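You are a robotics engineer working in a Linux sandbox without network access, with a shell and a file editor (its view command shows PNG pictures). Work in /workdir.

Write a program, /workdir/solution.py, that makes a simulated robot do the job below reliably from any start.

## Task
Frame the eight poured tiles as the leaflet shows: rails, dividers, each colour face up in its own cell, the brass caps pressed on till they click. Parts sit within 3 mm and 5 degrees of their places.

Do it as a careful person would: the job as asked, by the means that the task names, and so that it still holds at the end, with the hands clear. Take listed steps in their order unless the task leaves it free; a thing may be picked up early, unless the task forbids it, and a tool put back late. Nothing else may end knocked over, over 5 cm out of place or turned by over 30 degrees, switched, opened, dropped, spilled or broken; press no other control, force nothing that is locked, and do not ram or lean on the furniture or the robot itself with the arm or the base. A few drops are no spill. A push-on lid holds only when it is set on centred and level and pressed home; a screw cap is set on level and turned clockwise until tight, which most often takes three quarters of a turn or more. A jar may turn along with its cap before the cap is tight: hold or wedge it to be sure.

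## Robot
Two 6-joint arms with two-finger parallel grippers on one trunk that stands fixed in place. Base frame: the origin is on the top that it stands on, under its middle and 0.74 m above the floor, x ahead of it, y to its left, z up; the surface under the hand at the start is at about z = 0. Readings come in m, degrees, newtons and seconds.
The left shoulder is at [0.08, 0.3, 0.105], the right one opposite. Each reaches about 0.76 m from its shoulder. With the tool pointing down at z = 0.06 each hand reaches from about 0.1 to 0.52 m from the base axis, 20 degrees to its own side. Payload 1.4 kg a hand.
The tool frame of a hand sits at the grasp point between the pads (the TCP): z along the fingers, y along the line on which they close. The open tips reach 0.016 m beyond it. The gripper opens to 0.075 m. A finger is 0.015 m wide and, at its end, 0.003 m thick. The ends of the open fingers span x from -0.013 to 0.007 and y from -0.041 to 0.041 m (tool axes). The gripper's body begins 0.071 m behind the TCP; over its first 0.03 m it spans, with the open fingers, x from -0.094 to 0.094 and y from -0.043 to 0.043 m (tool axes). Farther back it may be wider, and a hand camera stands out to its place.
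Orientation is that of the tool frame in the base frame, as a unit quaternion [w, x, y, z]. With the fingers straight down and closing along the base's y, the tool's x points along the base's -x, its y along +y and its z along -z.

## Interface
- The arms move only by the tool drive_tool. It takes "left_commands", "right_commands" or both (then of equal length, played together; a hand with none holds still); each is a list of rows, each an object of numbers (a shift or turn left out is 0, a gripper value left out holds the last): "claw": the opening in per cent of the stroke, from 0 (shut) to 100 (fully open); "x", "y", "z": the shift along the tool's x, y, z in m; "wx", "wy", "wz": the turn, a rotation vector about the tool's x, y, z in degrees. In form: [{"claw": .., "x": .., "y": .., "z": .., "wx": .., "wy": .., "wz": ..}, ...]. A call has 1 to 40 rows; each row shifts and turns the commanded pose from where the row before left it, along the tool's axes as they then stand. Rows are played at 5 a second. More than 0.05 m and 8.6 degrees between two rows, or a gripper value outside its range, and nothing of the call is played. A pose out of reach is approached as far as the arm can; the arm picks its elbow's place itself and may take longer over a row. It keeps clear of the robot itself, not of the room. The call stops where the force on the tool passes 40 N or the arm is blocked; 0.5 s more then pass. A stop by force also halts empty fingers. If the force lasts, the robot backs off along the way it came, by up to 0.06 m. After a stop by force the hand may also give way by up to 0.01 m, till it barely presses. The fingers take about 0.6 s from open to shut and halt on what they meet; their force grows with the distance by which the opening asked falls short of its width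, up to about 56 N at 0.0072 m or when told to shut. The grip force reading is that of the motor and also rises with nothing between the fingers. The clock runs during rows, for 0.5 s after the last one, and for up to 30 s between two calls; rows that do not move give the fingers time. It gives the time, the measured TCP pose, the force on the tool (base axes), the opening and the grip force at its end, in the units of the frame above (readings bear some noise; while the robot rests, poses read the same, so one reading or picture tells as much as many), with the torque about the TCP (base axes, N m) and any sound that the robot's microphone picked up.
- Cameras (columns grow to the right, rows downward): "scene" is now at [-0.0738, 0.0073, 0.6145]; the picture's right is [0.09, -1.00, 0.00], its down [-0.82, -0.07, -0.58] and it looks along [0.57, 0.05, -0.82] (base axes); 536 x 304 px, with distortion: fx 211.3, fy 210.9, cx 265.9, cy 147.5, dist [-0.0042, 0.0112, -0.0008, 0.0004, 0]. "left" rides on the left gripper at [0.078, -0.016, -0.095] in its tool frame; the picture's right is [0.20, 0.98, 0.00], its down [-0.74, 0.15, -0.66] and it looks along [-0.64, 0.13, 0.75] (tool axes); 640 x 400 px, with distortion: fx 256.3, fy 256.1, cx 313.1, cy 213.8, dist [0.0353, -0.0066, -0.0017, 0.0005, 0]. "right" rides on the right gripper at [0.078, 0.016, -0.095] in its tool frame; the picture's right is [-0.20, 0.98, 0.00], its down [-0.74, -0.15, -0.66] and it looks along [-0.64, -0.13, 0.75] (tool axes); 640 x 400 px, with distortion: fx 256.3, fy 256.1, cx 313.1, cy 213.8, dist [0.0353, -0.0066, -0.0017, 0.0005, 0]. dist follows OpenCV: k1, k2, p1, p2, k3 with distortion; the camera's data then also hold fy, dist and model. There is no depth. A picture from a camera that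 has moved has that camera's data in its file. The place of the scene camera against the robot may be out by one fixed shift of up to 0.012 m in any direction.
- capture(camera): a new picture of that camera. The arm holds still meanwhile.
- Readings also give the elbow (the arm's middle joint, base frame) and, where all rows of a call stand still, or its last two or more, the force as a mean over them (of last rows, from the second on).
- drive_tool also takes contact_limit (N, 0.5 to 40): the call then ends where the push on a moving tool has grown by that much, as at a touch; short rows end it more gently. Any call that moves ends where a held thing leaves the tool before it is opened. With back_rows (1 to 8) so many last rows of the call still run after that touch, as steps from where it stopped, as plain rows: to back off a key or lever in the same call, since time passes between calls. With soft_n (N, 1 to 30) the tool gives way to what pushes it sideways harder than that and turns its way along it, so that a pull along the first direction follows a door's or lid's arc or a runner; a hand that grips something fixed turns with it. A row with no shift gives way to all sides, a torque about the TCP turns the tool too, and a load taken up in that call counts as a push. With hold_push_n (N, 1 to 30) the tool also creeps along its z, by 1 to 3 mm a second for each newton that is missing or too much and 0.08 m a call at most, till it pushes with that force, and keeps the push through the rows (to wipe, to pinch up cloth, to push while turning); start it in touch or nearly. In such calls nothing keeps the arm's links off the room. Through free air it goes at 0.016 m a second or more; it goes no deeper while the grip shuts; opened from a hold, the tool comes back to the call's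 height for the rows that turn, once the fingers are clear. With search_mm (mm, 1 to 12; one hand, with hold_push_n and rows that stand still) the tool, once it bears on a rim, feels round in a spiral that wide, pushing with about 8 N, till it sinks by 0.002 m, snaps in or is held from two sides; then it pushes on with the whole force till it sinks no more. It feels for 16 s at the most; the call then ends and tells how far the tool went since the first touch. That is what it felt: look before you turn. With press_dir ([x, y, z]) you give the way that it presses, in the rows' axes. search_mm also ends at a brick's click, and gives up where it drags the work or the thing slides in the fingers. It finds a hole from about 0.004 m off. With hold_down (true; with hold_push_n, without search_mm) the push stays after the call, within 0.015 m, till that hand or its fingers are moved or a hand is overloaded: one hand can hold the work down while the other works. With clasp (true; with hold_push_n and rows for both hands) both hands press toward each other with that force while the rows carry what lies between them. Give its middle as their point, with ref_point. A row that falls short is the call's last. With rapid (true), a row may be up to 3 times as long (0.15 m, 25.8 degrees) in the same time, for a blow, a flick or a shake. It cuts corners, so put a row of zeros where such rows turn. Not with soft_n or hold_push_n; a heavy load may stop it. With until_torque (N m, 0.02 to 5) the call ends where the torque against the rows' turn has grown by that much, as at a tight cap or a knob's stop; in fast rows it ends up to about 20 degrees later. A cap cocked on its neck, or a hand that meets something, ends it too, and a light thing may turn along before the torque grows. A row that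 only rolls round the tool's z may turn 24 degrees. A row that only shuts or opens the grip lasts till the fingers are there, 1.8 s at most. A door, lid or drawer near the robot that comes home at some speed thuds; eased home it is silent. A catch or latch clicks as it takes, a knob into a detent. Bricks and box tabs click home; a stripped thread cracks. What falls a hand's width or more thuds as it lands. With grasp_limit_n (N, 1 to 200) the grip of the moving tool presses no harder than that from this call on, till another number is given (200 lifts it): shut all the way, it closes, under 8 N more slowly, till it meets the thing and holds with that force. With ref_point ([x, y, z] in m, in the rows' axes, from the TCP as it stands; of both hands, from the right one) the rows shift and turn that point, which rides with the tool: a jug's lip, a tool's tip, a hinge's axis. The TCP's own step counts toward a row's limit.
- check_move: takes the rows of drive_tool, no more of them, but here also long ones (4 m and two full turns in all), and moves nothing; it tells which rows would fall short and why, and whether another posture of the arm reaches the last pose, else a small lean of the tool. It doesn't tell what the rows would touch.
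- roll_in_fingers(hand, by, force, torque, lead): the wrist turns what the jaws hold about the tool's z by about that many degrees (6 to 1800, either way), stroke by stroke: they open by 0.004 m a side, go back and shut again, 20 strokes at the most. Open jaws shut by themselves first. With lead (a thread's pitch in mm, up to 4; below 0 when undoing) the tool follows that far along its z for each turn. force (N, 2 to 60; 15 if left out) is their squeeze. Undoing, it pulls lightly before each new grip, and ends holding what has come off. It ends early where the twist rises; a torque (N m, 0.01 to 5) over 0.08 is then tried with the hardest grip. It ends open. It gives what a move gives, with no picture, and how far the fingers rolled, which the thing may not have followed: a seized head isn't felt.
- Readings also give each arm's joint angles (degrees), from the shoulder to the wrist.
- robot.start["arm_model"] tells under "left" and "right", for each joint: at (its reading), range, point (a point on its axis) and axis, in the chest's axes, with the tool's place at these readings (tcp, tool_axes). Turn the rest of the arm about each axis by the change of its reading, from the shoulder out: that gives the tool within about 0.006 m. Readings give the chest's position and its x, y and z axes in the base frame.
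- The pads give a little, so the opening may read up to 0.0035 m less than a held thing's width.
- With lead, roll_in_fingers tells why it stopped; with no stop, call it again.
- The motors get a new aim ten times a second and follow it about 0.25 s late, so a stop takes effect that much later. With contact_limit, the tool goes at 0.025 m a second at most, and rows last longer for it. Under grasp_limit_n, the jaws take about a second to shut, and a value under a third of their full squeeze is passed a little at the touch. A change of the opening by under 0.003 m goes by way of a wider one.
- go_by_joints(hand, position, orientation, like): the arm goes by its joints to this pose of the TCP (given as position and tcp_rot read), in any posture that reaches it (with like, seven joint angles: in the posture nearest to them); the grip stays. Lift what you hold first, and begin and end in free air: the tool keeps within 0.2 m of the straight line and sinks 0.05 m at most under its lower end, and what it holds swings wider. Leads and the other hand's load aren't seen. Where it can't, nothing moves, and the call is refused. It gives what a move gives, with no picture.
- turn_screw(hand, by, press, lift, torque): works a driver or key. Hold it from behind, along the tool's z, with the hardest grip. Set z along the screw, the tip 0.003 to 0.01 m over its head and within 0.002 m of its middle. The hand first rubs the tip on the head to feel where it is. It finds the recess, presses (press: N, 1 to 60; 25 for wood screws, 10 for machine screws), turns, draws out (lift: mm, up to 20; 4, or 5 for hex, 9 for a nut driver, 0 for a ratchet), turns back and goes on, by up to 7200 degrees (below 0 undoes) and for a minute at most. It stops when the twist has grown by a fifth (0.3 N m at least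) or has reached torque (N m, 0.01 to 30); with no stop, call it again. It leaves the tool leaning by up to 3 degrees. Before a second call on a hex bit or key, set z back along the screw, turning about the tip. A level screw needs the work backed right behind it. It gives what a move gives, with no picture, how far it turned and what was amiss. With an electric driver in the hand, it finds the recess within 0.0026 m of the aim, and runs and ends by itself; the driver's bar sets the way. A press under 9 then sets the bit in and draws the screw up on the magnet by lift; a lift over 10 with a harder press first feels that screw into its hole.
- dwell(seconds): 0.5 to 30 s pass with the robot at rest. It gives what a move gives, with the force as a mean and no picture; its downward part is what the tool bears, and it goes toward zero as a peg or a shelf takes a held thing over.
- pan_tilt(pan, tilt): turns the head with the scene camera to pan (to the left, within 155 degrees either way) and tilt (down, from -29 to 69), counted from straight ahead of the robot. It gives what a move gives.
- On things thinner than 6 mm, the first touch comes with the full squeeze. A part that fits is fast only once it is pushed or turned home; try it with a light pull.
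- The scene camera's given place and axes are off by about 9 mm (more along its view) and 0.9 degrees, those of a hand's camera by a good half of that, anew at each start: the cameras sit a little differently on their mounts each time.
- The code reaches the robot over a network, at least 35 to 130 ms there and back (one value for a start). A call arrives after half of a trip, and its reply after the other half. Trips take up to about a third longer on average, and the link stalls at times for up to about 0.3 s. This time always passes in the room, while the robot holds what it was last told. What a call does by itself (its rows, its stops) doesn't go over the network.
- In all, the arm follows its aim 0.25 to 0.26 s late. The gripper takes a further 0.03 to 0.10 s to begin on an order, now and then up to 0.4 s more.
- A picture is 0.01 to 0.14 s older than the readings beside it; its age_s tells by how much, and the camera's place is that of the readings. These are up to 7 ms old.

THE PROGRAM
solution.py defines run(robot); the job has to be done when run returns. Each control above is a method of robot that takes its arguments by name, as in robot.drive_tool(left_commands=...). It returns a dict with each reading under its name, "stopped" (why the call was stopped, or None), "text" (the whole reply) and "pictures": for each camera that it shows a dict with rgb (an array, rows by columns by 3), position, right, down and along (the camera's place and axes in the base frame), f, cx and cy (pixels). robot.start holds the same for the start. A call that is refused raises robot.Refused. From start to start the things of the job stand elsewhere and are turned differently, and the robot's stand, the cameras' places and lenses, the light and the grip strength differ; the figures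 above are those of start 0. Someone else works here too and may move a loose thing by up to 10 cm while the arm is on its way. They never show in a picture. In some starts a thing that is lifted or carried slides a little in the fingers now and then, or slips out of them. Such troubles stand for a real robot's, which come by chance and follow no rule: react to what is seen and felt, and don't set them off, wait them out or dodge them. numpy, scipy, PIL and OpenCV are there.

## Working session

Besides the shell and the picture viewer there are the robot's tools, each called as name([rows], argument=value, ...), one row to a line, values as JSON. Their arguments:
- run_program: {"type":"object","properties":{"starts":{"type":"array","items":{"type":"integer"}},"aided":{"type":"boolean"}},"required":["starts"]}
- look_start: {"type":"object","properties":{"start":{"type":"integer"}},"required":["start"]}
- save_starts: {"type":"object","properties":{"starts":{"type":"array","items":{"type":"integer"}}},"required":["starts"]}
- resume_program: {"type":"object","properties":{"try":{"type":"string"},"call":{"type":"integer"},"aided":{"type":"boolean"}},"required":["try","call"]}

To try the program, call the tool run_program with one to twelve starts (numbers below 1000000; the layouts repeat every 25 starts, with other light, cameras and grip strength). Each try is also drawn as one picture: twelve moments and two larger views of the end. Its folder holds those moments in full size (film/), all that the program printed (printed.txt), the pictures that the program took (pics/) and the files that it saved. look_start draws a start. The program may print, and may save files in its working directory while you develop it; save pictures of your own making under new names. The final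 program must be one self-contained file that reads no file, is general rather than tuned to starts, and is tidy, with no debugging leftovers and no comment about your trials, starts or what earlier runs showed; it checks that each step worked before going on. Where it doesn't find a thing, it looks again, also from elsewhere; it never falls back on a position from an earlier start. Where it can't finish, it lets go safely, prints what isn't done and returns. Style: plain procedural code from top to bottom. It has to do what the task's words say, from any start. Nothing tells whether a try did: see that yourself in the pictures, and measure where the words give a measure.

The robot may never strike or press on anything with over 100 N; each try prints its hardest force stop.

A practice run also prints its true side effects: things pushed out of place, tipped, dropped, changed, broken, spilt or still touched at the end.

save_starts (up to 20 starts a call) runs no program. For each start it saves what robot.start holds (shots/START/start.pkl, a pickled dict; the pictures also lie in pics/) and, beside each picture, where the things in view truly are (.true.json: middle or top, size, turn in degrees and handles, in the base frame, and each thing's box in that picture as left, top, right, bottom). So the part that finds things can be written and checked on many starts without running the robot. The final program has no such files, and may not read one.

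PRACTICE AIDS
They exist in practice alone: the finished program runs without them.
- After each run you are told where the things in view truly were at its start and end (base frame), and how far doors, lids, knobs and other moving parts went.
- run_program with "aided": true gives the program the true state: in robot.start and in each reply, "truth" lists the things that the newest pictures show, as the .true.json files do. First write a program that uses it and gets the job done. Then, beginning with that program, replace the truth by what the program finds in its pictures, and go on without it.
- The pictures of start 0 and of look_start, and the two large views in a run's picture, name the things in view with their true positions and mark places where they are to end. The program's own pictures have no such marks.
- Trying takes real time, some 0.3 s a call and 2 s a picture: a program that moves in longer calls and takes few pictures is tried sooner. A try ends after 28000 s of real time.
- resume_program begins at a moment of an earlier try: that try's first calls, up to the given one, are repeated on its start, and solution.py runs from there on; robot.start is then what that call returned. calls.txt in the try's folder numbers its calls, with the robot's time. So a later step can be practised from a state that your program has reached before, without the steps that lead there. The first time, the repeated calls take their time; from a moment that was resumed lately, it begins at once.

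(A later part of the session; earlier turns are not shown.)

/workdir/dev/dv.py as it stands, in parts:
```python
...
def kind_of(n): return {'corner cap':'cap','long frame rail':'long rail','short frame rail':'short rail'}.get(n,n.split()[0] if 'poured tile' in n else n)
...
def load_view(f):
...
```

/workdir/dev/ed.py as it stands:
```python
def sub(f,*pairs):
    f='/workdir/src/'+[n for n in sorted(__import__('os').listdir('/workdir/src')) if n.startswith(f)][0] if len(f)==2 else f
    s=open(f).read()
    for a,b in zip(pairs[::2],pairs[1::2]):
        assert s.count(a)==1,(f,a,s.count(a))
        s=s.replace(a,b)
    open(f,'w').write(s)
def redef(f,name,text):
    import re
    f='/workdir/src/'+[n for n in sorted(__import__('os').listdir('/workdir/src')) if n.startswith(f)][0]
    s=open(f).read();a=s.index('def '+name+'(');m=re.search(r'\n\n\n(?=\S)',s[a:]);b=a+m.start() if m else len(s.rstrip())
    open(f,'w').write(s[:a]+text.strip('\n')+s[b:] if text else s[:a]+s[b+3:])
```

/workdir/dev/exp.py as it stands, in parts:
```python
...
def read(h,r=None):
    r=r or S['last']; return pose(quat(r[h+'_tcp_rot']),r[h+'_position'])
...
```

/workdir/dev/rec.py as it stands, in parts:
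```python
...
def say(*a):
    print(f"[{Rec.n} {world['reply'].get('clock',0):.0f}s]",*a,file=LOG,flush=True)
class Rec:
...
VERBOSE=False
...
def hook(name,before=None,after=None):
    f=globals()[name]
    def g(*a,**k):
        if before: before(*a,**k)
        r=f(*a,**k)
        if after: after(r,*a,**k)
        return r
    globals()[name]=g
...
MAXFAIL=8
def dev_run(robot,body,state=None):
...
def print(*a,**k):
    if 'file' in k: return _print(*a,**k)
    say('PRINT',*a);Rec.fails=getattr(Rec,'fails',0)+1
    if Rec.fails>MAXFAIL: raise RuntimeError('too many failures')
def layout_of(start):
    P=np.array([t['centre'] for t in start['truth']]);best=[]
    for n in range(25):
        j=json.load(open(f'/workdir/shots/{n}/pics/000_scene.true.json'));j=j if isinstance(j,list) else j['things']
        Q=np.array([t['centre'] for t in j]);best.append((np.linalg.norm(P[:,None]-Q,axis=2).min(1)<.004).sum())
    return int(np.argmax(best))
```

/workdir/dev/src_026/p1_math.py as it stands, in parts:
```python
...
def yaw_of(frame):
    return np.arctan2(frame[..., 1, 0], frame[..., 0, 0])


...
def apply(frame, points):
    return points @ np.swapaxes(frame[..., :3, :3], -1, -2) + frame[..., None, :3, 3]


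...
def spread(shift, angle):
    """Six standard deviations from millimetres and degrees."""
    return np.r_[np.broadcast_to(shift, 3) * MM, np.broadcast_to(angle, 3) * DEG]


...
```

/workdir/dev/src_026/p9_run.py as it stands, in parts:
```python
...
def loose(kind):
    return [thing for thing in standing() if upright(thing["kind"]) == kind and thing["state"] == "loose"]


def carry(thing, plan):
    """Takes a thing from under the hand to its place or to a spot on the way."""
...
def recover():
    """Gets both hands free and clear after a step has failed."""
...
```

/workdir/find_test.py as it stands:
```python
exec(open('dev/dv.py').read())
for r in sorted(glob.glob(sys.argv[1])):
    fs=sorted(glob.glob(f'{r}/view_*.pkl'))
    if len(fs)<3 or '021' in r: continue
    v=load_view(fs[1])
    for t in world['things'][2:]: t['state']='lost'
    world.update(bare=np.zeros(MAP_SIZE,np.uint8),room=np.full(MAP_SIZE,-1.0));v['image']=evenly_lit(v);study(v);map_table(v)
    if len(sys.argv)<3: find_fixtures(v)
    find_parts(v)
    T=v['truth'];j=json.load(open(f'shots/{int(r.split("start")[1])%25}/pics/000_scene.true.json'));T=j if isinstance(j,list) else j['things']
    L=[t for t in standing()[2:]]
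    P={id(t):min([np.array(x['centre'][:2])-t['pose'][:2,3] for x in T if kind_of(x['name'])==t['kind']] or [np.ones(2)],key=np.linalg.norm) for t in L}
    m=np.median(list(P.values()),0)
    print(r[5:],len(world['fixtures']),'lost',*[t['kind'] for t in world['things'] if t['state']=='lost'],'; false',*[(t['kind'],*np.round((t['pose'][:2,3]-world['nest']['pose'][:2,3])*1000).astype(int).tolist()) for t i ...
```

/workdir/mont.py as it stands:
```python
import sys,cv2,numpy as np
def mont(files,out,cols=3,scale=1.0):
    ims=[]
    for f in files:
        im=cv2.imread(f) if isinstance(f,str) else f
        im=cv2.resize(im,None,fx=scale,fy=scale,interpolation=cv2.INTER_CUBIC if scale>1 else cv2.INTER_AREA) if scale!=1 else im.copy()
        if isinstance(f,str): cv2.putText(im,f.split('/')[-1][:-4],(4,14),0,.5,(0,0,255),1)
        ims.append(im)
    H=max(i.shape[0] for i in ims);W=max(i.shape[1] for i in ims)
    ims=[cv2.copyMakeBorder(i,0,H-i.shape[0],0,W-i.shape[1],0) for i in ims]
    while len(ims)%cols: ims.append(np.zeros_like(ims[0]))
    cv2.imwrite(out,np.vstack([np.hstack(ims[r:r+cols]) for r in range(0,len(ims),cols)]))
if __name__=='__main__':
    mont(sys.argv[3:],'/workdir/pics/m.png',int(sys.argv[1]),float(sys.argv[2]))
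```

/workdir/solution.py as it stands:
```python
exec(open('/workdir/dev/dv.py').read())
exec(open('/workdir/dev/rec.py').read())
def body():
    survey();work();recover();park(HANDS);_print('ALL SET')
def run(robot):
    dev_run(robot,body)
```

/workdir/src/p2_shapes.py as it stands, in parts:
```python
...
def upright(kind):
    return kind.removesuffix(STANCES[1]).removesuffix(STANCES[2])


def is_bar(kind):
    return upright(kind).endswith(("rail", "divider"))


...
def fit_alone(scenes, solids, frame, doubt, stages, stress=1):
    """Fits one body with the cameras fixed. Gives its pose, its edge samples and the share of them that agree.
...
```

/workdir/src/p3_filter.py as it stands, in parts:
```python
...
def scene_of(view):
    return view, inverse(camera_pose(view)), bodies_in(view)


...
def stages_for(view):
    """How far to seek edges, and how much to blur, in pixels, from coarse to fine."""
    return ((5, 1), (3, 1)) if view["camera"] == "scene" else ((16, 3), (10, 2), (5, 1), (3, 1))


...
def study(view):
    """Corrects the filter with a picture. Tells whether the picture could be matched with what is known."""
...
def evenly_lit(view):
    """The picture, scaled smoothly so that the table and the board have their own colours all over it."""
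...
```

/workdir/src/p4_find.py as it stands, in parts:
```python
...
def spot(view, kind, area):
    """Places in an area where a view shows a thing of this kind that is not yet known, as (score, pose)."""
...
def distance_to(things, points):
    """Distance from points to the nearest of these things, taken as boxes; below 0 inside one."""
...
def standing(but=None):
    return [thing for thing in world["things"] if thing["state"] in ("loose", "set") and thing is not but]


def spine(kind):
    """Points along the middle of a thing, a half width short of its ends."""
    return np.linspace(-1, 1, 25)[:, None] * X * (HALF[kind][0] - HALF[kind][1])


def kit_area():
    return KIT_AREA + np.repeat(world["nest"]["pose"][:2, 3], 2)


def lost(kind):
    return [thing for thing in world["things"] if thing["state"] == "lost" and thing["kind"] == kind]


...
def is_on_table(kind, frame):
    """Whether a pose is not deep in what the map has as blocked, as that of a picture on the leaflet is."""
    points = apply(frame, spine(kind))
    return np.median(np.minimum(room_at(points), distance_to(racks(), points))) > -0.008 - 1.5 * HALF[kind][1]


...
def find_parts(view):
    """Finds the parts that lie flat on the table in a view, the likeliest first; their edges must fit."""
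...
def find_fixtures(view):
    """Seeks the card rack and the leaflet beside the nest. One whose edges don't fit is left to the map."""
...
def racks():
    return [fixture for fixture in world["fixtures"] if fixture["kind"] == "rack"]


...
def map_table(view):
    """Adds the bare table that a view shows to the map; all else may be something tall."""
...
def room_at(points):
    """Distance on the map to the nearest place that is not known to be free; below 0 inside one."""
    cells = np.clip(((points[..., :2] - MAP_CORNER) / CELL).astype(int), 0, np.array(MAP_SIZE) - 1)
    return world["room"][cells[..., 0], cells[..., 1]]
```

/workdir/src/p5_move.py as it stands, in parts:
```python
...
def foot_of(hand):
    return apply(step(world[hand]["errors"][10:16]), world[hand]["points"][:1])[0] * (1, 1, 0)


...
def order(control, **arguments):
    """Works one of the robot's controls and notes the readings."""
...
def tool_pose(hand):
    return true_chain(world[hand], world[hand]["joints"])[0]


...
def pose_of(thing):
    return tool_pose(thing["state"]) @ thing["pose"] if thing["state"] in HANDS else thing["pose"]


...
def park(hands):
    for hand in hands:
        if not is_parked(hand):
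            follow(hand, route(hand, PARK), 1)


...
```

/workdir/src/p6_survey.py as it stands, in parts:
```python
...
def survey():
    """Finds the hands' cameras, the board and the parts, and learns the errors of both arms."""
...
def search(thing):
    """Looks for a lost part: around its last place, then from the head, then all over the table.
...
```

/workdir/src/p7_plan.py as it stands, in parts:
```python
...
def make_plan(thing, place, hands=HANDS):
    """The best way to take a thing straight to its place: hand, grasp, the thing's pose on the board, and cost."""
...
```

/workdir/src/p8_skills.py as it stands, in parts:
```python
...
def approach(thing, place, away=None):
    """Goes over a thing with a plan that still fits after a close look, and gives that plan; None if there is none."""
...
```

```bash
cd /workdir; sleep 45; paste -d'|' a.txt b.txt | cut -c1-330; wc -l a.txt b.txt
```

```text
022_start103 2 lost ; false ('cap', 200, -253) ('cap', 346, -179) ('cap', -7, -204) ('cap', 174, -305)|022_start103 0 lost ; false ('cap', 200, -253) ('cap', 346, -179) ('cap', -7, -204) ('cap', 174, -305)
022_start105 2 lost ; false ('cap', 187, -274) ('cap', 309, -272) ('cap', 145, -284) ('cap', 210, -207)|022_start105 0 lost ; false ('cap', 187, -274) ('cap', 309, -272) ('cap', 145, -284) ('cap', 210, -207)
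022_start107 2 lost ; false ('cap', 169, -283) ('cap', 171, -358) ('cap', 25, -240) ('cap', -125, -198)|022_start107 0 lost ; false ('cap', 169, -283) ('cap', 171, -358) ('cap', 25, -240) ('cap', -125, -198)
022_start108 2 lost cap ; false ('cap', 179, -356) ('cap', 135, -216) ('cap', 203, -191)|022_start108 0 lost cap ; false ('cap', 179, -356) ('cap', 135, -216) ('cap', 203, -191)
022_start109 2 lost cap gold ; false ('cap', 303, -363) ('cap', 263, -413) ('cap', 134, -237)|022_start109 0 lost cap gold ; false ('cap', 303, -363) ('cap', 263, -413) ('cap', 134, -237)
022_start110 2 lost ; false ('cap', 155, -305) ('cap', 105, -274) ('cap', 218, -263) ('cap', 288, -368)|022_start110 0 lost ; false ('cap', 155, -305) ('cap', 105, -274) ('cap', 218, -263) ('cap', 288, -368)
023_start111 2 lost cap cap cap ; false ('cap', 54, -249)|023_start111 0 lost cap cap cap ; false ('cap', 54, -249)
023_start112 2 lost ; false ('cap', 195, -260) ('cap', 185, -179) ('cap', 239, -203) ('cap', 234, -293)|023_start112 0 lost ; false ('cap', 195, -260) ('cap', 185, -179) ('cap', 239, -203) ('cap', 234, -293)
023_start113 2 lost cap cap cap ; false ('long rail', 383, -386) ('cap', -6, -284) ('long divider', 304, -171) ('short divider', -116, -325)|023_start113 0 lost cap cap cap long divider ; false ('long rail', 383, -386) ('cap', -6, -284) ('short divider', -116, -325)
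023_start114 2 lost ; false ('cap', 267, -164) ('cap', 179, -349) ('cap', 281, -340) ('cap', 91, -281)|023_start114 0 lost ; false ('cap', 268, -164) ('cap', 179, -349) ('cap', 281, -340) ('cap', 91, -281)
023_start117 2 lost ; false ('cap', -89, -284) ('cap', 226, -394) ('cap', 27, -193) ('pink', -179, 402)|023_start117 0 lost ; false ('cap', -89, -284) ('cap', 226, -394) ('cap', 27, -193) ('pink', -179, 402)
023_start120 2 lost cap ; false ('cap', 310, -197) ('cap', 269, -273) ('cap', 240, -307)|023_start120 0 lost cap ; false ('cap', 310, -197) ('cap', 269, -273) ('cap', 240, -307)
024_start122 2 lost ; false ('cap', 135, -242) ('cap', 323, -232) ('cap', 190, -191) ('green', -92, 435)|024_start122 0 lost ; false ('cap', 135, -242) ('cap', 323, -232) ('cap', 190, -191) ('green', -92, 435)
024_start124 2 lost cap ; false ('cap', 181, -287) ('cap', -14, -217) ('cap', 181, -243)|024_start124 0 lost cap ; false ('cap', 181, -287) ('cap', -14, -217) ('cap', 181, -243)
025_start115 2 lost ; false ('cap', 199, -280) ('cap', 290, -284) ('cap', 274, -184) ('cap', 182, -225)|025_start115 0 lost ; false ('cap', 199, -280) ('cap', 290, -284) ('cap', 274, -184) ('cap', 182, -225)
025_start116 2 lost cap cap ; false ('cap', 194, -213) ('cap', 114, -215) ('gold', -163, 347)|025_start116 0 lost cap cap ; false ('cap', 194, -213) ('cap', 114, -215) ('gold', -163, 347)
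025_start143 2 lost cap short divider red ; false ('cap', 323, -268) ('cap', -175, -145) ('cap', -181, -246)|025_start143 0 lost cap red ; false ('cap', 323, -268) ('cap', -175, -145) ('cap', -181, -246) ('short divider', 234, -463)
025_start147 2 lost ; false ('cap', 197, -183) ('cap', 333, -220) ('cap', 143, -236) ('green', -108, 432)|025_start147 0 lost ; false ('cap', 197, -183) ('cap', 333, -220) ('cap', 143, -236) ('short divider', 175, -377) ('green', -108, 432)
025_start148 2 lost cap ; false ('cap', 173, -273) ('cap', 193, -398) ('cap', 5, -224)|025_start148 0 lost cap ; false ('cap', 173, -273) ('cap', 193, -398) ('cap', 5, -224)
025_start149 2 lost cap cap ; false ('cap', 181, -287) ('cap', 181, -243)|025_start149 0 lost cap cap ; false ('cap', 181, -287) ('cap', 181, -243)
026_start126 2 lost ; false ('cap', 322, -220) ('cap', -142, -41) ('cap', 132, -237) ('cap', 266, -291) ('long divider', 298, -169) ('short divider', -39, -339)|026_start126 0 lost ; false ('cap', 322, -220) ('cap', -142, -41) ('cap', 132, -237) ('cap', 266, -291) ('long divider', 298, -171) ('short divider', -39, -339)
026_start136 2 lost cap ; false ('long rail', 384, -389) ('cap', 55, -250) ('cap', 179, -295) ('cap', 137, -243)|026_start136 0 lost cap ; false ('long rail', 384, -389) ('cap', 55, -250) ('cap', 179, -295) ('cap', 137, -243)
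026_start137 2 lost ; false ('cap', 239, -204) ('cap', 194, -260) ('cap', 234, -294) ('cap', 184, -178)|026_start137 0 lost ; false ('cap', 239, -204) ('cap', 194, -260) ('cap', 234, -294) ('cap', 184, -178)
026_start138 2 lost cap ; false ('cap', 2, -287) ('cap', 182, -198) ('cap', 177, -387)|026_start138 0 lost cap ; false ('cap', 2, -287) ('cap', 182, -198) ('cap', 177, -387)
026_start139 2 lost cap ; false ('cap', 188, -353) ('cap', 291, -344) ('cap', 95, -281)|026_start139 0 lost cap ; false ('cap', 188, -353) ('cap', 291, -344) ('cap', 95, -281)
026_start141 2 lost ; false ('cap', 194, -214) ('cap', 154, -229) ('cap', 112, -216) ('gold', -162, 346)|026_start141 0 lost ; false ('cap', 194, -214) ('cap', 154, -229) ('cap', 112, -216) ('gold', -162, 346)
026_start142 2 lost ; false ('cap', 235, -393) ('cap', -421, -280) ('cap', 43, 213) ('pink', -185, 397)|026_start142 0 lost ; false ('cap', 235, -393) ('cap', -421, -280) ('cap', 43, 213) ('pink', -185, 397)
026_start144 2 lost ; false ('cap', 300, -221) ('cap', 120, -379) ('cap', 165, -355) ('green', 26, 412)|026_start144 0 lost ; false ('cap', 300, -221) ('cap', 120, -379) ('cap', 165, -355) ('green', 26, 412)
026_start145 2 lost cap ; false ('cap', 306, -191) ('cap', -52, -227) ('cap', 268, -267)|026_start145 0 lost ; false ('cap', 306, -191) ('cap', -52, -227) ('cap', 268, -267) ('cap', 57, -427)
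026_start146 2 lost ; false ('cap', 327, -307) ('cap', 105, -247) ('cap', -51, -207) ('cap', 210, -235)|026_start146 0 lost ; false ('cap', 327, -307) ('cap', 105, -247) ('cap', -51, -207) ('cap', 210, -235)
026_start168 2 lost cap short divider red ; false ('cap', -174, -145) ('cap', 321, -269) ('cap', 76, -370)|026_start168 0 lost cap short divider red ; false ('cap', -174, -145) ('cap', 321, -269) ('cap', 76, -370)
026_start172 2 lost cap ; false ('cap', 137, -241) ('cap', 188, -189) ('green', -95, 434)|026_start172 0 lost cap ; false ('cap', 137, -241) ('cap', 188, -189) ('green', -95, 434)
  32 a.txt
  32 b.txt
  64 total
```

```bash
cd /workdir; export OPENBLAS_NUM_THREADS=1; cat > t.py <<'E'
exec(open('dev/dv.py').read())
for r in sys.argv[1:]:
    r='runs/'+r
    fs=sorted(glob.glob(f'{r}/view_*.pkl'))
    v=load_view(fs[1])
    for t in world['things'][2:]: t['state']='lost'
    world.update(bare=np.zeros(MAP_SIZE,np.uint8),room=np.full(MAP_SIZE,-1.0));v['image']=evenly_lit(v);study(v);map_table(v);find_fixtures(v)
    print(r)
    found=[(s,f,k) for k in ('long rail','short rail','long divider','short divider') for s,f in spot(v,k,kit_area())]
    for s,f,k in sorted(found,key=lambda e:-e[0]):
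        P=apply(f,spine(k))
        if np.median(room_at(P))>-0.025-2*HALF[k][1] and s>.2:
            F,n,sh=fit_alone([scene_of(v)],SHAPES[k],f,np.diag(spread((8,8,.1),(.1,.1,6))**2),stages_for(v))
            if sh>.45: print('  ',k,np.round((f[:2,3]-world['nest']['pose'][:2,3])*1000),round(yaw_of(f)/DEG),f'score {s:.2f} n {n} share {sh:.2f} room {np.median(room_at(P))*1000:.0f}')
E
python3 t.py 023_start113 026_start126 > a.txt & python3 t.py 026_start136 025_start143 > b.txt; wait; cat a.txt b.txt
```

```text
runs/023_start113
   long rail [-124.   34.] 94 score 0.76 n 91 share 0.96 room -8
   short rail [ -94. -186.] 9 score 0.75 n 47 share 1.00 room -12
   short rail [ -84. -238.] 3 score 0.74 n 43 share 1.00 room -12
   short divider [ 154. -316.] 159 score 0.71 n 35 share 0.94 room 110
   short divider [  60. -262.] 72 score 0.67 n 32 share 1.00 room 59
   long rail [ 368. -386.] 89 score 0.65 n 59 share 0.83 room 8
   short rail [-126.   94.] 97 score 0.64 n 56 share 0.96 room -12
   long rail [140.  -2.] 91 score 0.64 n 75 share 1.00 room -12
   long rail [ 368. -348.] 89 score 0.60 n 59 share 0.86 room 8
   short rail [ 368. -450.] 89 score 0.58 n 32 share 0.84 room 6
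   short divider [-114. -326.] 163 score 0.56 n 30 share 0.90 room 66
   short divider [ 264. -320.] 72 score 0.56 n 27 share 0.93 room 112
   short rail [-120.  -28.] 92 score 0.56 n 52 share 0.87 room 30
   short rail [ 370. -286.] 89 score 0.52 n 38 share 0.89 room 8
   short rail [140.  60.] 92 score 0.51 n 47 share 0.96 room -12
   short rail [140. -64.] 89 score 0.50 n 45 share 0.93 room -12
   short divider [-176. -308.] 163 score 0.49 n 35 share 0.86 room 38
   short divider [-160. -312.] 163 score 0.48 n 35 share 0.83 room 54
   short rail [ 368. -384.] 89 score 0.46 n 36 share 0.78 room 8
   short rail [-122.   40.] 95 score 0.45 n 56 share 0.88 room -12
   short rail [-122.   26.] 92 score 0.45 n 56 share 0.89 room -11
   short rail [-124.   74.] 95 score 0.44 n 54 share 0.93 room -12
   short rail [-120.   10.] 95 score 0.44 n 54 share 0.85 room -10
   short rail [ 368. -408.] 89 score 0.44 n 32 share 0.84 room 8
   short rail [ 370. -318.] 89 score 0.44 n 38 share 0.74 room 6
   short rail [ 368. -346.] 89 score 0.43 n 36 share 0.83 room 8
   short rail [ 370. -334.] 86 score 0.43 n 38 share 0.82 room 7
   short rail [ 368. -364.] 89 score 0.43 n 36 share 0.81 room 8
   short rail [142.  40.] 89 score 0.40 n 46 share 0.96 room -14
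   short rail [ 368. -430.] 89 score 0.40 n 32 share 0.91 room 6
   short rail [140. -46.] 92 score 0.38 n 45 share 0.91 room -12
   short rail [ -84. -492.] 92 score 0.37 n 32 share 0.72 room -6
   long divider [-176. -308.] 164 score 0.36 n 72 share 0.81 room 46
   short rail [370. 376.] 86 score 0.35 n 47 share 0.74 room 7
   long rail [ 370. -274.] 89 score 0.35 n 42 share 0.95 room 6
   short rail [140.  -2.] 89 score 0.34 n 45 share 0.91 room -12
   short rail [306. 300.] 11 score 0.34 n 48 share 0.75 room -8
   short rail [140. -14.] 89 score 0.33 n 45 share 0.91 room -12
   short divider [ 324. -180.] 167 score 0.32 n 4 share 0.75 room -12
   short rail [140.  12.] 89 score 0.32 n 46 share 0.91 room -12
   long rail [-152. -194.] 8 score 0.31 n 89 share 0.49 room 24
   long rail [ -40. -178.] 8 score 0.30 n 72 share 0.62 room 8
   long rail [-118.  -56.] 92 score 0.30 n 91 share 0.64 room 20
   long divider [ 304. -174.] 164 score 0.30 n 12 share 0.83 room -12
   long rail [ -82. -184.] 8 score 0.28 n 76 share 0.54 room 8
   short divider [204. 212.] 92 score 0.28 n 1 share 1.00 room -16
   long rail [ -26. -238.] 180 score 0.25 n 76 share 0.61 room -10
   long rail [ -70. -238.] 2 score 0.24 n 79 share 0.54 room -10
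   long rail [372. 440.] 88 score 0.23 n 81 share 0.90 room 10
   short divider [ 350. -186.] 167 score 0.23 n 4 share 1.00 room -12
   short divider [ 246. -158.] 163 score 0.20 n 6 share 0.83 room -10
   short divider [214. 184.] 60 score 0.20 n 11 share 0.55 room -28
runs/026_start126
   long rail [-224.  -58.] 84 score 0.91 n 116 share 1.00 room 87
   short rail [ -96. -186.] 175 score 0.90 n 59 share 1.00 room 58
   short divider [  74. -252.] 112 score 0.85 n 36 share 0.97 room 44
   short rail [ -58. -248.] 9 score 0.80 n 59 share 1.00 room -10
   short divider [ 214. -202.] 12 score 0.79 n 30 share 1.00 room 43
   short rail [-230. -120.] 86 score 0.74 n 72 share 0.92 room 131
   short divider [ -38. -340.] 175 score 0.73 n 38 share 0.97 room 64
   long divider [  22. -342.] 177 score 0.73 n 77 share 0.94 room 65
   short rail [-218.    4.] 86 score 0.70 n 70 share 0.96 room 50
   short divider [  28. -344.] 175 score 0.65 n 37 share 0.95 room 60
   short divider [  92. -348.] 175 score 0.63 n 32 share 0.97 room 60
   short rail [-226.  -86.] 86 score 0.53 n 72 share 0.89 room 110
   short rail [-220.  -16.] 83 score 0.52 n 70 share 0.91 room 57
   short rail [-224.  -56.] 86 score 0.52 n 72 share 0.90 room 86
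   short rail [-222.  -32.] 86 score 0.52 n 72 share 0.88 room 68
   short divider [ 202. -434.] 56 score 0.51 n 28 share 0.96 room -4
   long rail [156.  22.] 89 score 0.47 n 86 share 0.87 room -15
   long divider [ -34. -340.] 177 score 0.46 n 86 share 0.70 room 64
   short rail [154. -42.] 86 score 0.42 n 53 share 0.74 room -12
   long divider [  90. -346.] 177 score 0.39 n 72 share 0.72 room 64
   long rail [-120. -182.] 173 score 0.39 n 107 share 0.60 room 66
   long divider [ 298. -168.] 168 score 0.37 n 22 share 0.68 room -11
   short divider [ 322. -174.] 171 score 0.36 n 7 share 0.71 room -11
   long rail [-156. -180.] 175 score 0.35 n 109 share 0.58 room 77
   long rail [ -56. -190.] 173 score 0.34 n 94 share 0.54 room 51
   long rail [ -38. -192.] 173 score 0.34 n 92 share 0.58 room 49
   short rail [154.  84.] 95 score 0.34 n 52 share 0.71 room -14
   short divider [200. 214.] 92 score 0.33 n 31 share 0.94 room -12
   long rail [-116. -256.] 8 score 0.31 n 111 share 0.51 room -4
   short rail [368. 392.] 86 score 0.30 n 46 share 0.63 room 8
   short divider [ 236. -154.] 167 score 0.30 n 13 share 0.85 room -10
   short divider [324. 292.] 12 score 0.30 n 8 share 0.75 room -12
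   long divider [302. 286.] 11 score 0.29 n 23 share 0.74 room -15
   long divider [ 272. -188.] 13 score 0.29 n 42 share 0.74 room 4
   long rail [ -44. -246.] 8 score 0.27 n 103 share 0.55 room -9
   long rail [ -58. -248.] 8 score 0.27 n 103 share 0.54 room -8
   long rail [ -72. -250.] 8 score 0.27 n 107 share 0.48 room -6
   long rail [  -4. -240.] 8 score 0.27 n 96 share 0.59 room -6
   long rail [ 370. -388.] 89 score 0.26 n 78 share 0.91 room 10
   long rail [370. 456.] 88 score 0.24 n 79 share 0.89 room 10
   short divider [244. 274.] 12 score 0.24 n 16 share 0.75 room -14
   long divider [  72. -248.] 113 score 0.24 n 65 share 0.57 room 61
   short rail [ 370. -448.] 89 score 0.24 n 44 share 0.89 room 10
   long rail [ 372. -342.] 89 score 0.24 n 78 share 0.94 room 10
   short rail [-166. -178.] 175 score 0.23 n 63 share 0.56 room 85
   long divider [  96. -310.] 111 score 0.23 n 73 share 0.58 room 48
   short rail [158.  62.] 89 score 0.23 n 52 share 0.62 room -17
   long divider [  88. -286.] 113 score 0.22 n 73 share 0.49 room 52
   long rail [154.  70.] 92 score 0.20 n 86 share 0.74 room -14
   short rail [ 374. -278.] 92 score 0.20 n 46 share 0.93 room 8
   short rail [ 370. -474.] 89 score 0.20 n 44 share 0.95 room 9
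runs/026_start136
   short rail [-120. -172.] 178 score 0.83 n 51 share 1.00 room 72
   long rail [-136.   48.] 95 score 0.81 n 95 share 1.00 room -12
   short divider [  98. -250.] 80 score 0.74 n 36 share 1.00 room 77
   short rail [ -78. -246.] 23 score 0.72 n 55 share 1.00 room -12
   short divider [ -38. -372.] 4 score 0.66 n 34 share 0.97 room -8
   long divider [ -58. -334.] 179 score 0.66 n 73 share 0.93 room 32
   short rail [-130.  -14.] 95 score 0.63 n 56 share 0.91 room -12
   short divider [-120. -332.] 179 score 0.62 n 38 share 0.95 room 42
   short rail [-142.  110.] 95 score 0.62 n 56 share 0.96 room -12
   short divider [   8. -336.] 179 score 0.60 n 31 share 0.94 room 4
   long rail [ 368. -388.] 89 score 0.58 n 66 share 0.89 room 8
   short divider [ 254. -186.] 167 score 0.54 n 36 share 0.94 room -11
   long rail [ 368. -356.] 89 score 0.53 n 67 share 0.96 room 10
   short rail [ 368. -448.] 89 score 0.53 n 37 share 0.92 room 8
   short divider [ -54. -334.] 0 score 0.52 n 33 share 0.94 room 30
   short rail [-140.   94.] 95 score 0.49 n 58 share 0.90 room -12
   short rail [ 370. -292.] 92 score 0.47 n 37 share 0.86 room 8
   long rail [148. -26.] 88 score 0.47 n 79 share 0.89 room -12
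   short rail [-132.    8.] 97 score 0.46 n 56 share 0.89 room -12
   short rail [-136.   46.] 95 score 0.46 n 58 share 0.88 room -12
   short rail [-134.   28.] 95 score 0.44 n 58 share 0.88 room -12
   short rail [-138.   68.] 95 score 0.44 n 58 share 0.88 room -12
   long divider [-118. -332.] 179 score 0.40 n 82 share 0.68 room 26
   short rail [ 368. -326.] 89 score 0.39 n 37 share 0.86 room 10
   long rail [-180. -168.] 177 score 0.38 n 101 share 0.53 room 96
   long rail [148. -46.] 86 score 0.37 n 79 share 0.89 room -12
   short rail [ 368. -354.] 89 score 0.37 n 37 share 0.78 room 10
   long rail [-166. -170.] 177 score 0.37 n 99 share 0.52 room 91
   short rail [368. 372.] 89 score 0.37 n 45 share 0.67 room 8
   short rail [146. -88.] 86 score 0.37 n 46 share 0.89 room -12
   short divider [ -98. -332.] 0 score 0.36 n 35 share 0.86 room 42
   short rail [ 368. -408.] 89 score 0.34 n 37 share 0.81 room 8
   long rail [ 366. -492.] 89 score 0.34 n 62 share 0.85 room 6
   long rail [ 370. -300.] 89 score 0.33 n 49 share 0.96 room 8
   long rail [-130.  -40.] 94 score 0.33 n 94 share 0.73 room -8
   short rail [ 368. -384.] 89 score 0.33 n 37 share 0.73 room 10
   short rail [150.  38.] 92 score 0.32 n 49 share 0.78 room -11
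   long rail [ -96. -174.] 177 score 0.32 n 81 share 0.51 room 61
   long divider [  10. -336.] 179 score 0.31 n 70 share 0.71 room 32
   long rail [370. 436.] 89 score 0.29 n 74 share 0.95 room 8
   short rail [ -90. -486.] 89 score 0.27 n 39 share 0.67 room -4
   long rail [-134. -268.] 22 score 0.27 n 94 share 0.59 room -10
   short divider [204. 218.] 92 score 0.26 n 1 share 1.00 room -20
   short rail [152.  14.] 83 score 0.25 n 49 share 0.69 room -16
   short rail [ -90. -508.] 89 score 0.25 n 38 share 0.68 room -6
   short rail [320. 300.] 9 score 0.24 n 47 share 0.79 room -10
   long rail [ 368. -260.] 91 score 0.23 n 41 share 0.98 room 8
   short rail [ 366. -524.] 92 score 0.22 n 37 share 0.89 room 6
   short divider [ 316. -190.] 4 score 0.22 n 13 share 0.62 room -16
   long rail [ -40. -230.] 22 score 0.21 n 88 share 0.64 room -2
   long rail [ -26. -226.] 21 score 0.21 n 87 share 0.63 room -4
   short rail [ 372. -236.] 83 score 0.20 n 26 share 0.96 room 4
runs/025_start143
   short rail [ -66. -242.] 0 score 0.88 n 70 share 1.00 room -12
   short rail [ -68. -202.] 0 score 0.87 n 70 share 1.00 room -16
   long rail [-170.   52.] 78 score 0.87 n 86 share 0.98 room 100
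   short divider [  76. -270.] 128 score 0.83 n 37 share 0.97 room 68
   long divider [-116. -370.] 2 score 0.80 n 123 share 0.95 room 67
   short divider [ 236. -234.] 40 score 0.77 n 28 share 0.96 room 84
   short divider [-178. -372.] 4 score 0.73 n 63 share 0.98 room 112
   short rail [-184.  -10.] 77 score 0.70 n 49 share 0.92 room 140
   short divider [ -50. -368.] 4 score 0.69 n 55 share 0.96 room 42
   short divider [-112. -370.] 4 score 0.67 n 58 share 0.97 room 64
   short rail [-156.  116.] 77 score 0.63 n 45 share 0.93 room 69
   short divider [-148. -372.] 4 score 0.51 n 61 share 0.90 room 88
   short rail [-176.   22.] 77 score 0.51 n 48 share 0.85 room 125
   short rail [-170.   52.] 77 score 0.48 n 48 share 0.88 room 100
   long rail [150.  -4.] 91 score 0.47 n 77 share 0.95 room -12
   long divider [-176. -372.] 2 score 0.47 n 142 share 0.65 room 110
   long divider [ -48. -368.] 2 score 0.42 n 114 share 0.75 room 42
   short rail [ 370. -450.] 86 score 0.40 n 54 share 0.87 room 10
   long rail [ 372. -388.] 88 score 0.40 n 85 share 0.84 room 10
   long rail [ 370. -410.] 88 score 0.38 n 85 share 0.88 room 11
   short rail [150.  60.] 92 score 0.36 n 41 share 0.93 room -12
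   long rail [ -72. -242.] 2 score 0.35 n 126 share 0.71 room -8
   long rail [ -16. -242.] 180 score 0.34 n 121 share 0.62 room -8
   long rail [-126. -242.] 180 score 0.34 n 136 share 0.58 room -6
   long rail [ -76. -202.] 2 score 0.34 n 124 share 0.57 room -2
   long rail [ -12. -200.] 2 score 0.34 n 118 share 0.62 room -6
   long rail [-126. -202.] 180 score 0.34 n 134 share 0.51 room -4
   short rail [152. -68.] 89 score 0.34 n 48 share 0.88 room -12
   long rail [ -46. -202.] 180 score 0.34 n 122 share 0.56 room -6
   long rail [ 372. -276.] 91 score 0.33 n 80 share 0.93 room 10
   short rail [ 372. -214.] 92 score 0.32 n 47 share 0.83 room 10
   long rail [ 370. -452.] 88 score 0.31 n 88 share 0.84 room 10
   long rail [ 372. -334.] 89 score 0.30 n 85 share 0.87 room 12
   long rail [ 372. -354.] 89 score 0.30 n 85 share 0.89 room 11
   long rail [ 374. -312.] 89 score 0.28 n 81 share 0.88 room 10
   short rail [ 372. -354.] 89 score 0.26 n 49 share 0.82 room 12
   short rail [ -84. -498.] 86 score 0.26 n 71 share 0.61 room -4
   short rail [ 374. -300.] 89 score 0.25 n 47 share 0.89 room 10
   short rail [ 372. -394.] 89 score 0.24 n 54 share 0.83 room 12
   short rail [ 374. -278.] 89 score 0.24 n 47 share 0.87 room 10
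   short rail [ 372. -376.] 86 score 0.22 n 51 share 0.90 room 12
   short rail [ 370. -422.] 86 score 0.22 n 54 share 0.81 room 12
   long rail [368. 516.] 91 score 0.22 n 47 share 0.85 room 4
   long divider [  50. -234.] 126 score 0.21 n 68 share 0.66 room 44
   short rail [154. -46.] 92 score 0.21 n 47 share 0.87 room -14
```

```bash
cd /workdir; export OPENBLAS_NUM_THREADS=1; python3 - <<'E'
exec(open('/workdir/dev/ed.py').read())
redef('p4','is_on_table','''def is_on_table(kind, frame, slack=0.008):
    """Whether a pose is short of the wall and not deep in what is blocked, as that of a picture on the leaflet is."""
    points = apply(frame, spine(kind))
    room = np.median(np.minimum(room_at(points), distance_to(racks(), points)))
    return room > -slack - 1.5 * HALF[kind][1] and points[:, 0].max() < kit_area()[1] - 0.5 * HALF[kind][1]
''')
redef('p4','find_parts','''def find_parts(view):
    """Finds the parts that lie flat on the table in a view, the likeliest and longest first; their edges must fit."""
    found = [(score, frame, kind) for kind in PARTS for score, frame in spot(view, kind, kit_area())]
    for score, frame, kind in sorted(found, key=lambda entry: -entry[0] - 4 * HALF[entry[2]][0]):
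        free = distance_to(standing(), apply(frame, spine(kind))).min() > 0.5 * HALF[kind][1]
        if lost(kind) and free and is_on_table(kind, frame, 0.03):
            fitted, samples, share = fit_alone([scene_of(view)], SHAPES[kind], frame,
                                               np.diag(spread((8, 8, 0.1), (0.1, 0.1, 6)) ** 2), stages_for(view))
            if samples >= 5 and share > 0.5 and share + score > 0.95 and is_on_table(kind, fitted, 0.03):
                lay(lost(kind)[0], fitted, 6, 0.003 / HALF[kind][0] / DEG)
''')
E
python3 find_test.py 'runs/02[36]_start1[123][3-7]' > a.txt & python3 find_test.py 'runs/025_start*' > b.txt; wait; cat a.txt b.txt | sed "s/('cap'[^)]*)/c/g"
```

```text
023_start113 2 lost cap cap cap ; false c
023_start114 2 lost ; false c c c c
023_start117 2 lost ; false c c c ('pink', -179, 402)
026_start126 2 lost ; false c c c c
026_start136 2 lost cap ; false c c c
026_start137 2 lost ; false c c c c
025_start115 2 lost ; false c c c c
025_start116 2 lost cap cap ; false c c ('gold', -163, 347)
025_start143 2 lost cap short divider red ; false c c c
025_start147 2 lost ; false c c c ('green', -108, 432)
025_start148 2 lost cap ; false c c c
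025_start149 2 lost cap cap ; false c c
```

```bash
cd /workdir; cat > dev/exp_slant.py <<'E'
exec(open('/workdir/dev/dv.py').read())
exec(open('/workdir/dev/rec.py').read())
PL={k:p for S in STEPS for k,p in S}
def peek(tag,h,t):
    order('capture',camera=h);T=sorted([x for x in Rec.truth if kind_of(x['name'])==upright(t['kind'])],key=lambda x:np.linalg.norm(tool_pose(h)[:3,3]-x['centre']))[:1]
    P=pose_of(t);say('PEEK',tag,np.round(P[:3,3]*1000,1),round(yaw_of(P)/DEG,1),[(x['centre'],x['yaw'],x['tilt']) for x in T])
def body():
    global VERBOSE,MAXFAIL
    survey();VERBOSE=True;MAXFAIL=5
    hook('grip',lambda t,p:peek('before',p['hand'],t),lambda r,t,p:peek('after',p['hand'],t))
    for t in world['things']:
        if t['state']=='lost' and is_bar(t['kind']): search(t)
    k='short rail' if layout_of(world['robot'].start)==12 else 'short divider'
    t=max(loose(k),key=lambda t:min(make_plan(t,PL[k])['cost'],50)+np.linalg.norm(t['pose'][:3,3]-foot_of('right')))
    for i in range(3):
        try:
            recover()
            if t['state']=='lost': search(t)
            plan=approach(t,PL[k])
            if not plan: say('NO PLAN');break
            if 'place' in plan: say('DIRECT');break
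            carry(t,plan)
        except (Failed,world['robot'].Refused,ValueError) as e: print('F',e)
    recover();park(HANDS)
def run(robot):
    dev_run(robot,body)
E
cp dev/exp_slant.py solution.py
```

```text
(no output)
```

run_program(starts=[126,137,138,168,172], aided=true)

```text
start 126: the program ran to its end; ended at 244 s after 68 calls; force stops 0; side effects: none; picture: runs/027_start126/film.png
truly, at the start (base frame, m): long frame rail middle [0.515, -0.053, 0.006], turned -90.0 degrees; short frame rail middle [0.272, -0.262, 0.006], turned -6.0 degrees; long frame rail middle [0.144, -0.134, 0.006], turned -95.0 degrees; short frame rail middle [0.309, -0.325, 0.006], turned 9.0 degrees; long divider middle [0.389, -0.417, 0.005], turned -3.0 degrees; short divider middle [0.437, -0.326, 0.005], turned -67.0 degrees; short divider middle [0.566, -0.508, 0.005], turned 55.0 degrees; short divider middle [0.578, -0.275, 0.005], turned 13.0 degrees; teal poured tile middle [0.275, 0.215, 0.01], turned 104.0 degrees; gold poured tile middle [0.593, 0.256, 0.01], turned 109.0 degrees; cream poured tile middle [0.404, 0.241, 0.01], turned 173.0 degrees; green poured tile middle [0.054, 0.163, 0.01], turned -64.0 degrees; blue poured tile middle [0.357, 0.161, 0.01], turned -34.0 degrees; purple poured tile middle [0.114, 0.083, 0.01], turned 90.0 degrees; pink poured tile middle [0.219, -0.042, 0.01], turned 94.0 degrees; red poured tile middle [0.347, 0.335, 0.01], turned -160.0 degrees
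truly, at the end (base frame, m): long frame rail middle [0.515, -0.053, 0.006], turned -90.0 degrees; short frame rail middle [0.272, -0.262, 0.006], turned -6.0 degrees; long frame rail middle [0.144, -0.134, 0.006], turned -95.0 degrees; short frame rail middle [0.309, -0.325, 0.006], turned 9.0 degrees; long divider middle [0.389, -0.417, 0.005], turned -3.0 degrees; short divider middle [0.437, -0.326, 0.005], turned -67.0 degrees; short divider middle [0.131, -0.513, 0.005], turned 47.0 degrees; short divider middle [0.578, -0.275, 0.005], turned 13.0 degrees; teal poured tile middle [0.275, 0.215, 0.01], turned 104.0 degrees; gold poured tile middle [0.593, 0.256, 0.01], turned 109.0 degrees; cream poured tile middle [0.404, 0.241, 0.01], turned 173.0 degrees; green poured tile middle [0.054, 0.163, 0.01], turned -64.0 degrees; blue poured tile middle [0.357, 0.161, 0.01], turned -34.0 degrees; purple poured tile middle [0.114, 0.083, 0.01], turned 90.0 degrees; pink poured tile middle [0.219, -0.042, 0.01], turned 94.0 degrees; red poured tile middle [0.347, 0.335, 0.01], turned -160.0 degrees

start 137: the program ran to its end; ended at 171 s after 56 calls; force stops 0; side effects: none; picture: runs/027_start137/film.png
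truly, at the start (base frame, m): long frame rail middle [0.512, 0.019, 0.006], turned -91.0 degrees; short frame rail middle [0.664, -0.242, 0.006], turned -76.0 degrees; long frame rail middle [0.241, 0.048, 0.006], turned -96.0 degrees; short frame rail middle [0.194, -0.203, 0.006], turned -77.0 degrees; long divider middle [0.389, -0.351, 0.005], turned 4.0 degrees; short divider middle [0.341, -0.248, 0.005], turned 68.0 degrees; short divider middle [0.467, -0.216, 0.005], turned -92.0 degrees; short divider middle [0.413, -0.228, 0.005], turned -93.0 degrees; teal poured tile middle [0.068, 0.098, 0.01], turned -7.0 degrees; gold poured tile middle [0.162, 0.296, 0.01], turned -140.0 degrees; cream poured tile middle [0.417, 0.379, 0.01], turned 115.0 degrees; green poured tile middle [0.284, 0.269, 0.01], turned -34.0 degrees; blue poured tile middle [0.154, -0.016, 0.01], turned -60.0 degrees; purple poured tile middle [0.519, 0.363, 0.01], turned -29.0 degrees; pink poured tile middle [0.246, 0.397, 0.01], turned 9.0 degrees; red poured tile middle [0.407, 0.247, 0.01], turned -139.0 degrees
truly, at the end (base frame, m): long frame rail middle [0.512, 0.019, 0.006], turned -91.0 degrees; short frame rail middle [0.673, -0.23, 0.006], turned -28.0 degrees; long frame rail middle [0.241, 0.048, 0.006], turned -96.0 degrees; short frame rail middle [0.194, -0.203, 0.006], turned -77.0 degrees; long divider middle [0.389, -0.351, 0.005], turned 4.0 degrees; short divider middle [0.341, -0.248, 0.005], turned 68.0 degrees; short divider middle [0.467, -0.216, 0.005], turned -92.0 degrees; short divider middle [0.413, -0.228, 0.005], turned -93.0 degrees; teal poured tile middle [0.068, 0.098, 0.01], turned -7.0 degrees; gold poured tile middle [0.162, 0.296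, 0.01], turned -140.0 degrees; cream poured tile middle [0.417, 0.379, 0.01], turned 115.0 degrees; green poured tile middle [0.284, 0.269, 0.01], turned -34.0 degrees; blue poured tile middle [0.154, -0.016, 0.01], turned -60.0 degrees; purple poured tile middle [0.519, 0.363, 0.01], turned -29.0 degrees; pink poured tile middle [0.246, 0.397, 0.01], turned 9.0 degrees; red poured tile middle [0.407, 0.247, 0.01], turned -139.0 degrees

start 138: the program ran to its end; ended at 138 s after 54 calls; force stops 0; side effects: none; picture: runs/027_start138/film.png
truly, at the start (base frame, m): long frame rail middle [0.503, -0.179, 0.006], turned -89.0 degrees; short frame rail middle [0.274, -0.362, 0.006], turned 8.0 degrees; long frame rail middle [0.243, -0.143, 0.006], turned -85.0 degrees; short frame rail middle [0.283, -0.415, 0.006], turned 1.0 degrees; long divider middle [0.187, -0.483, 0.005], turned -16.0 degrees; short divider middle [0.426, -0.436, 0.005], turned -104.0 degrees; short divider middle [0.521, -0.493, 0.005], turned 159.0 degrees; short divider middle [0.63, -0.497, 0.005], turned -108.0 degrees; teal poured tile middle [0.116, 0.092, 0.01], turned 152.0 degrees; gold poured tile middle [0.226, 0.256, 0.01], turned 102.0 degrees; cream poured tile middle [0.459, 0.115, 0.01], turned 34.0 degrees; green poured tile middle [0.121, -0.04, 0.01], turned 77.0 degrees; blue poured tile middle [0.362, 0.23, 0.01], turned 102.0 degrees; purple poured tile middle [0.489, 0.214, 0.01], turned 120.0 degrees; pink poured tile middle [0.28, 0.092, 0.01], turned 81.0 degrees; red poured tile middle [0.358, 0.121, 0.01], turned 125.0 degrees
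truly, at the end (base frame, m): long frame rail middle [0.503, -0.179, 0.006], turned -89.0 degrees; short frame rail middle [0.274, -0.362, 0.006], turned 8.0 degrees; long frame rail middle [0.243, -0.143, 0.006], turned -85.0 degrees; short frame rail middle [0.283, -0.415, 0.006], turned 1.0 degrees; long divider middle [0.187, -0.483, 0.005], turned -16.0 degrees; short divider middle [0.426, -0.436, 0.005], turned -104.0 degrees; short divider middle [0.521, -0.493, 0.005], turned 159.0 degrees; short divider middle [0.53, -0.425, 0.005], turned -30.0 degrees; teal poured tile middle [0.116, 0.092, 0.01], turned 152.0 degrees; gold poured tile middle [0.226, 0.256, 0.01], turned 102.0 degrees; cream poured tile middle [0.459, 0.115, 0.01], turned 34.0 degrees; green poured tile middle [0.121, -0.04, 0.01], turned 77.0 degrees; blue poured tile middle [0.362, 0.23, 0.01], turned 102.0 degrees; purple poured tile middle [0.489, 0.214, 0.01], turned 120.0 degrees; pink poured tile middle [0.28, 0.092, 0.01], turned 81.0 degrees; red poured tile middle [0.358, 0.121, 0.01], turned 125.0 degrees

start 168: the program ran to its end; ended at 108 s after 37 calls; force stops 0; side effects: none; picture: runs/027_start168/film.png
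truly, at the start (base frame, m): long frame rail middle [0.513, 0.324, 0.006], turned -89.0 degrees; short frame rail middle [0.298, 0.125, 0.006], turned 0.0 degrees; long frame rail middle [0.196, 0.382, 0.006], turned -102.0 degrees; short frame rail middle [0.301, 0.084, 0.006], turned -180.0 degrees; long divider middle [0.248, -0.044, 0.005], turned -178.0 degrees; short divider middle [0.438, 0.058, 0.005], turned -54.0 degrees; short divider middle [0.569, -0.122, 0.005], turned 46.0 degrees; short divider middle [0.598, 0.092, 0.005], turned 42.0 degrees; teal poured tile middle [0.41, 0.751, 0.01], turned -140.0 degrees; gold poured tile middle [0.294, 0.549, 0.01], turned -124.0 degrees; cream poured tile middle [0.524, 0.651, 0.01], turned -122.0 degrees; green poured tile middle [0.258, 0.704, 0.01], turned -91.0 degrees; blue poured tile middle [0.397, 0.661, 0.01], turned 12.0 degrees; purple poured tile middle [0.494, 0.54, 0.01], turned -91.0 degrees; pink poured tile middle [0.387, 0.555, 0.01], turned 121.0 degrees; red poured tile middle [0.093, 0.594, 0.01], turned 174.0 degrees
truly, at the end (base frame, m): long frame rail middle [0.513, 0.324, 0.006], turned -89.0 degrees; short frame rail middle [0.298, 0.125, 0.006], turned 0.0 degrees; long frame rail middle [0.196, 0.382, 0.006], turned -102.0 degrees; short frame rail middle [0.301, 0.084, 0.006], turned -180.0 degrees; long divider middle [0.248, -0.044, 0.005], turned -178.0 degrees; short divider middle [0.438, 0.058, 0.005], turned -54.0 degrees; short divider middle [0.569, -0.122, 0.005], turned 46.0 degrees; short divider middle [0.598, 0.092, 0.005], turned 42.0 degrees; gold poured tile middle [0.294, 0.549, 0.01], turned -124.0 degrees; cream poured tile middle [0.524, 0.651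, 0.01], turned -122.0 degrees; blue poured tile middle [0.397, 0.661, 0.01], turned 12.0 degrees; purple poured tile middle [0.494, 0.54, 0.01], turned -91.0 degrees; pink poured tile middle [0.387, 0.555, 0.01], turned 121.0 degrees; red poured tile middle [0.093, 0.594, 0.01], turned 174.0 degrees; corner cap middle [0.188, 0.18, 0.007], turned 156.0 degrees; corner cap middle [0.183, 0.08, 0.007], turned 161.0 degrees
asps
    return grasps(kind, HOLDS[kind], PITCHES, [0], [TIP_HEIGHT[kind]])
                        ~~~~~^^^^^^
KeyError: 'short divider on its side'

start 172: the program ran to its end; ended at 157 s after 51 calls; force stops 0; side effects: none; picture: runs/027_start172/film.png
truly, at the start (base frame, m): long frame rail middle [0.511, 0.013, 0.006], turned -88.0 degrees; short frame rail middle [0.409, -0.335, 0.006], turned -166.0 degrees; long frame rail middle [0.179, 0.014, 0.006], turned -100.0 degrees; short frame rail middle [0.3, -0.22, 0.006], turned 8.0 degrees; long divider middle [0.343, -0.285, 0.005], turned 0.0 degrees; short divider middle [0.426, -0.211, 0.005], turned -87.0 degrees; short divider middle [0.458, -0.212, 0.005], turned -90.0 degrees; short divider middle [0.526, -0.379, 0.005], turned -97.0 degrees; teal poured tile middle [0.388, 0.242, 0.01], turned 115.0 degrees; gold poured tile middle [0.276, 0.226, 0.01], turned -136.0 degrees; cream poured tile middle [0.485, 0.442, 0.01], turned 51.0 degrees; blue poured tile middle [0.302, 0.333, 0.01], turned 6.0 degrees; purple poured tile middle [0.501, 0.345, 0.01], turned 130.0 degrees; pink poured tile middle [0.487, 0.235, 0.01], turned -111.0 degrees; red poured tile middle [0.153, 0.226, 0.01], turned -135.0 degrees; corner cap middle [0.686, -0.201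, 0.007], turned 103.0 degrees
truly, at the end (base frame, m): long frame rail middle [0.511, 0.013, 0.006], turned -88.0 degrees; short frame rail middle [0.409, -0.335, 0.006], turned -166.0 degrees; long frame rail middle [0.179, 0.014, 0.006], turned -100.0 degrees; short frame rail middle [0.3, -0.22, 0.006], turned 8.0 degrees; long divider middle [0.343, -0.285, 0.005], turned 0.0 degrees; short divider middle [0.426, -0.211, 0.005], turned -87.0 degrees; short divider middle [0.458, -0.212, 0.005], turned -90.0 degrees; short divider middle [0.528, -0.378, 0.005], turned -78.0 degrees; teal poured tile middle [0.388, 0.242, 0.01], turned 115.0 degrees; gold poured tile middle [0.276, 0.226, 0.01], turned -136.0 degrees; cream poured tile middle [0.485, 0.442, 0.01], turned 51.0 degrees; green poured tile middle [0.266, 0.458, 0.01], turned 61.0 degrees; blue poured tile middle [0.302, 0.333, 0.01], turned 6.0 degrees; purple poured tile middle [0.501, 0.345, 0.01], turned 130.0 degrees; pink poured tile middle [0.487, 0.235, 0.01], turned -111.0 degrees; red poured tile middle [0.153, 0.226, 0.01], turned -135.0 degrees
```

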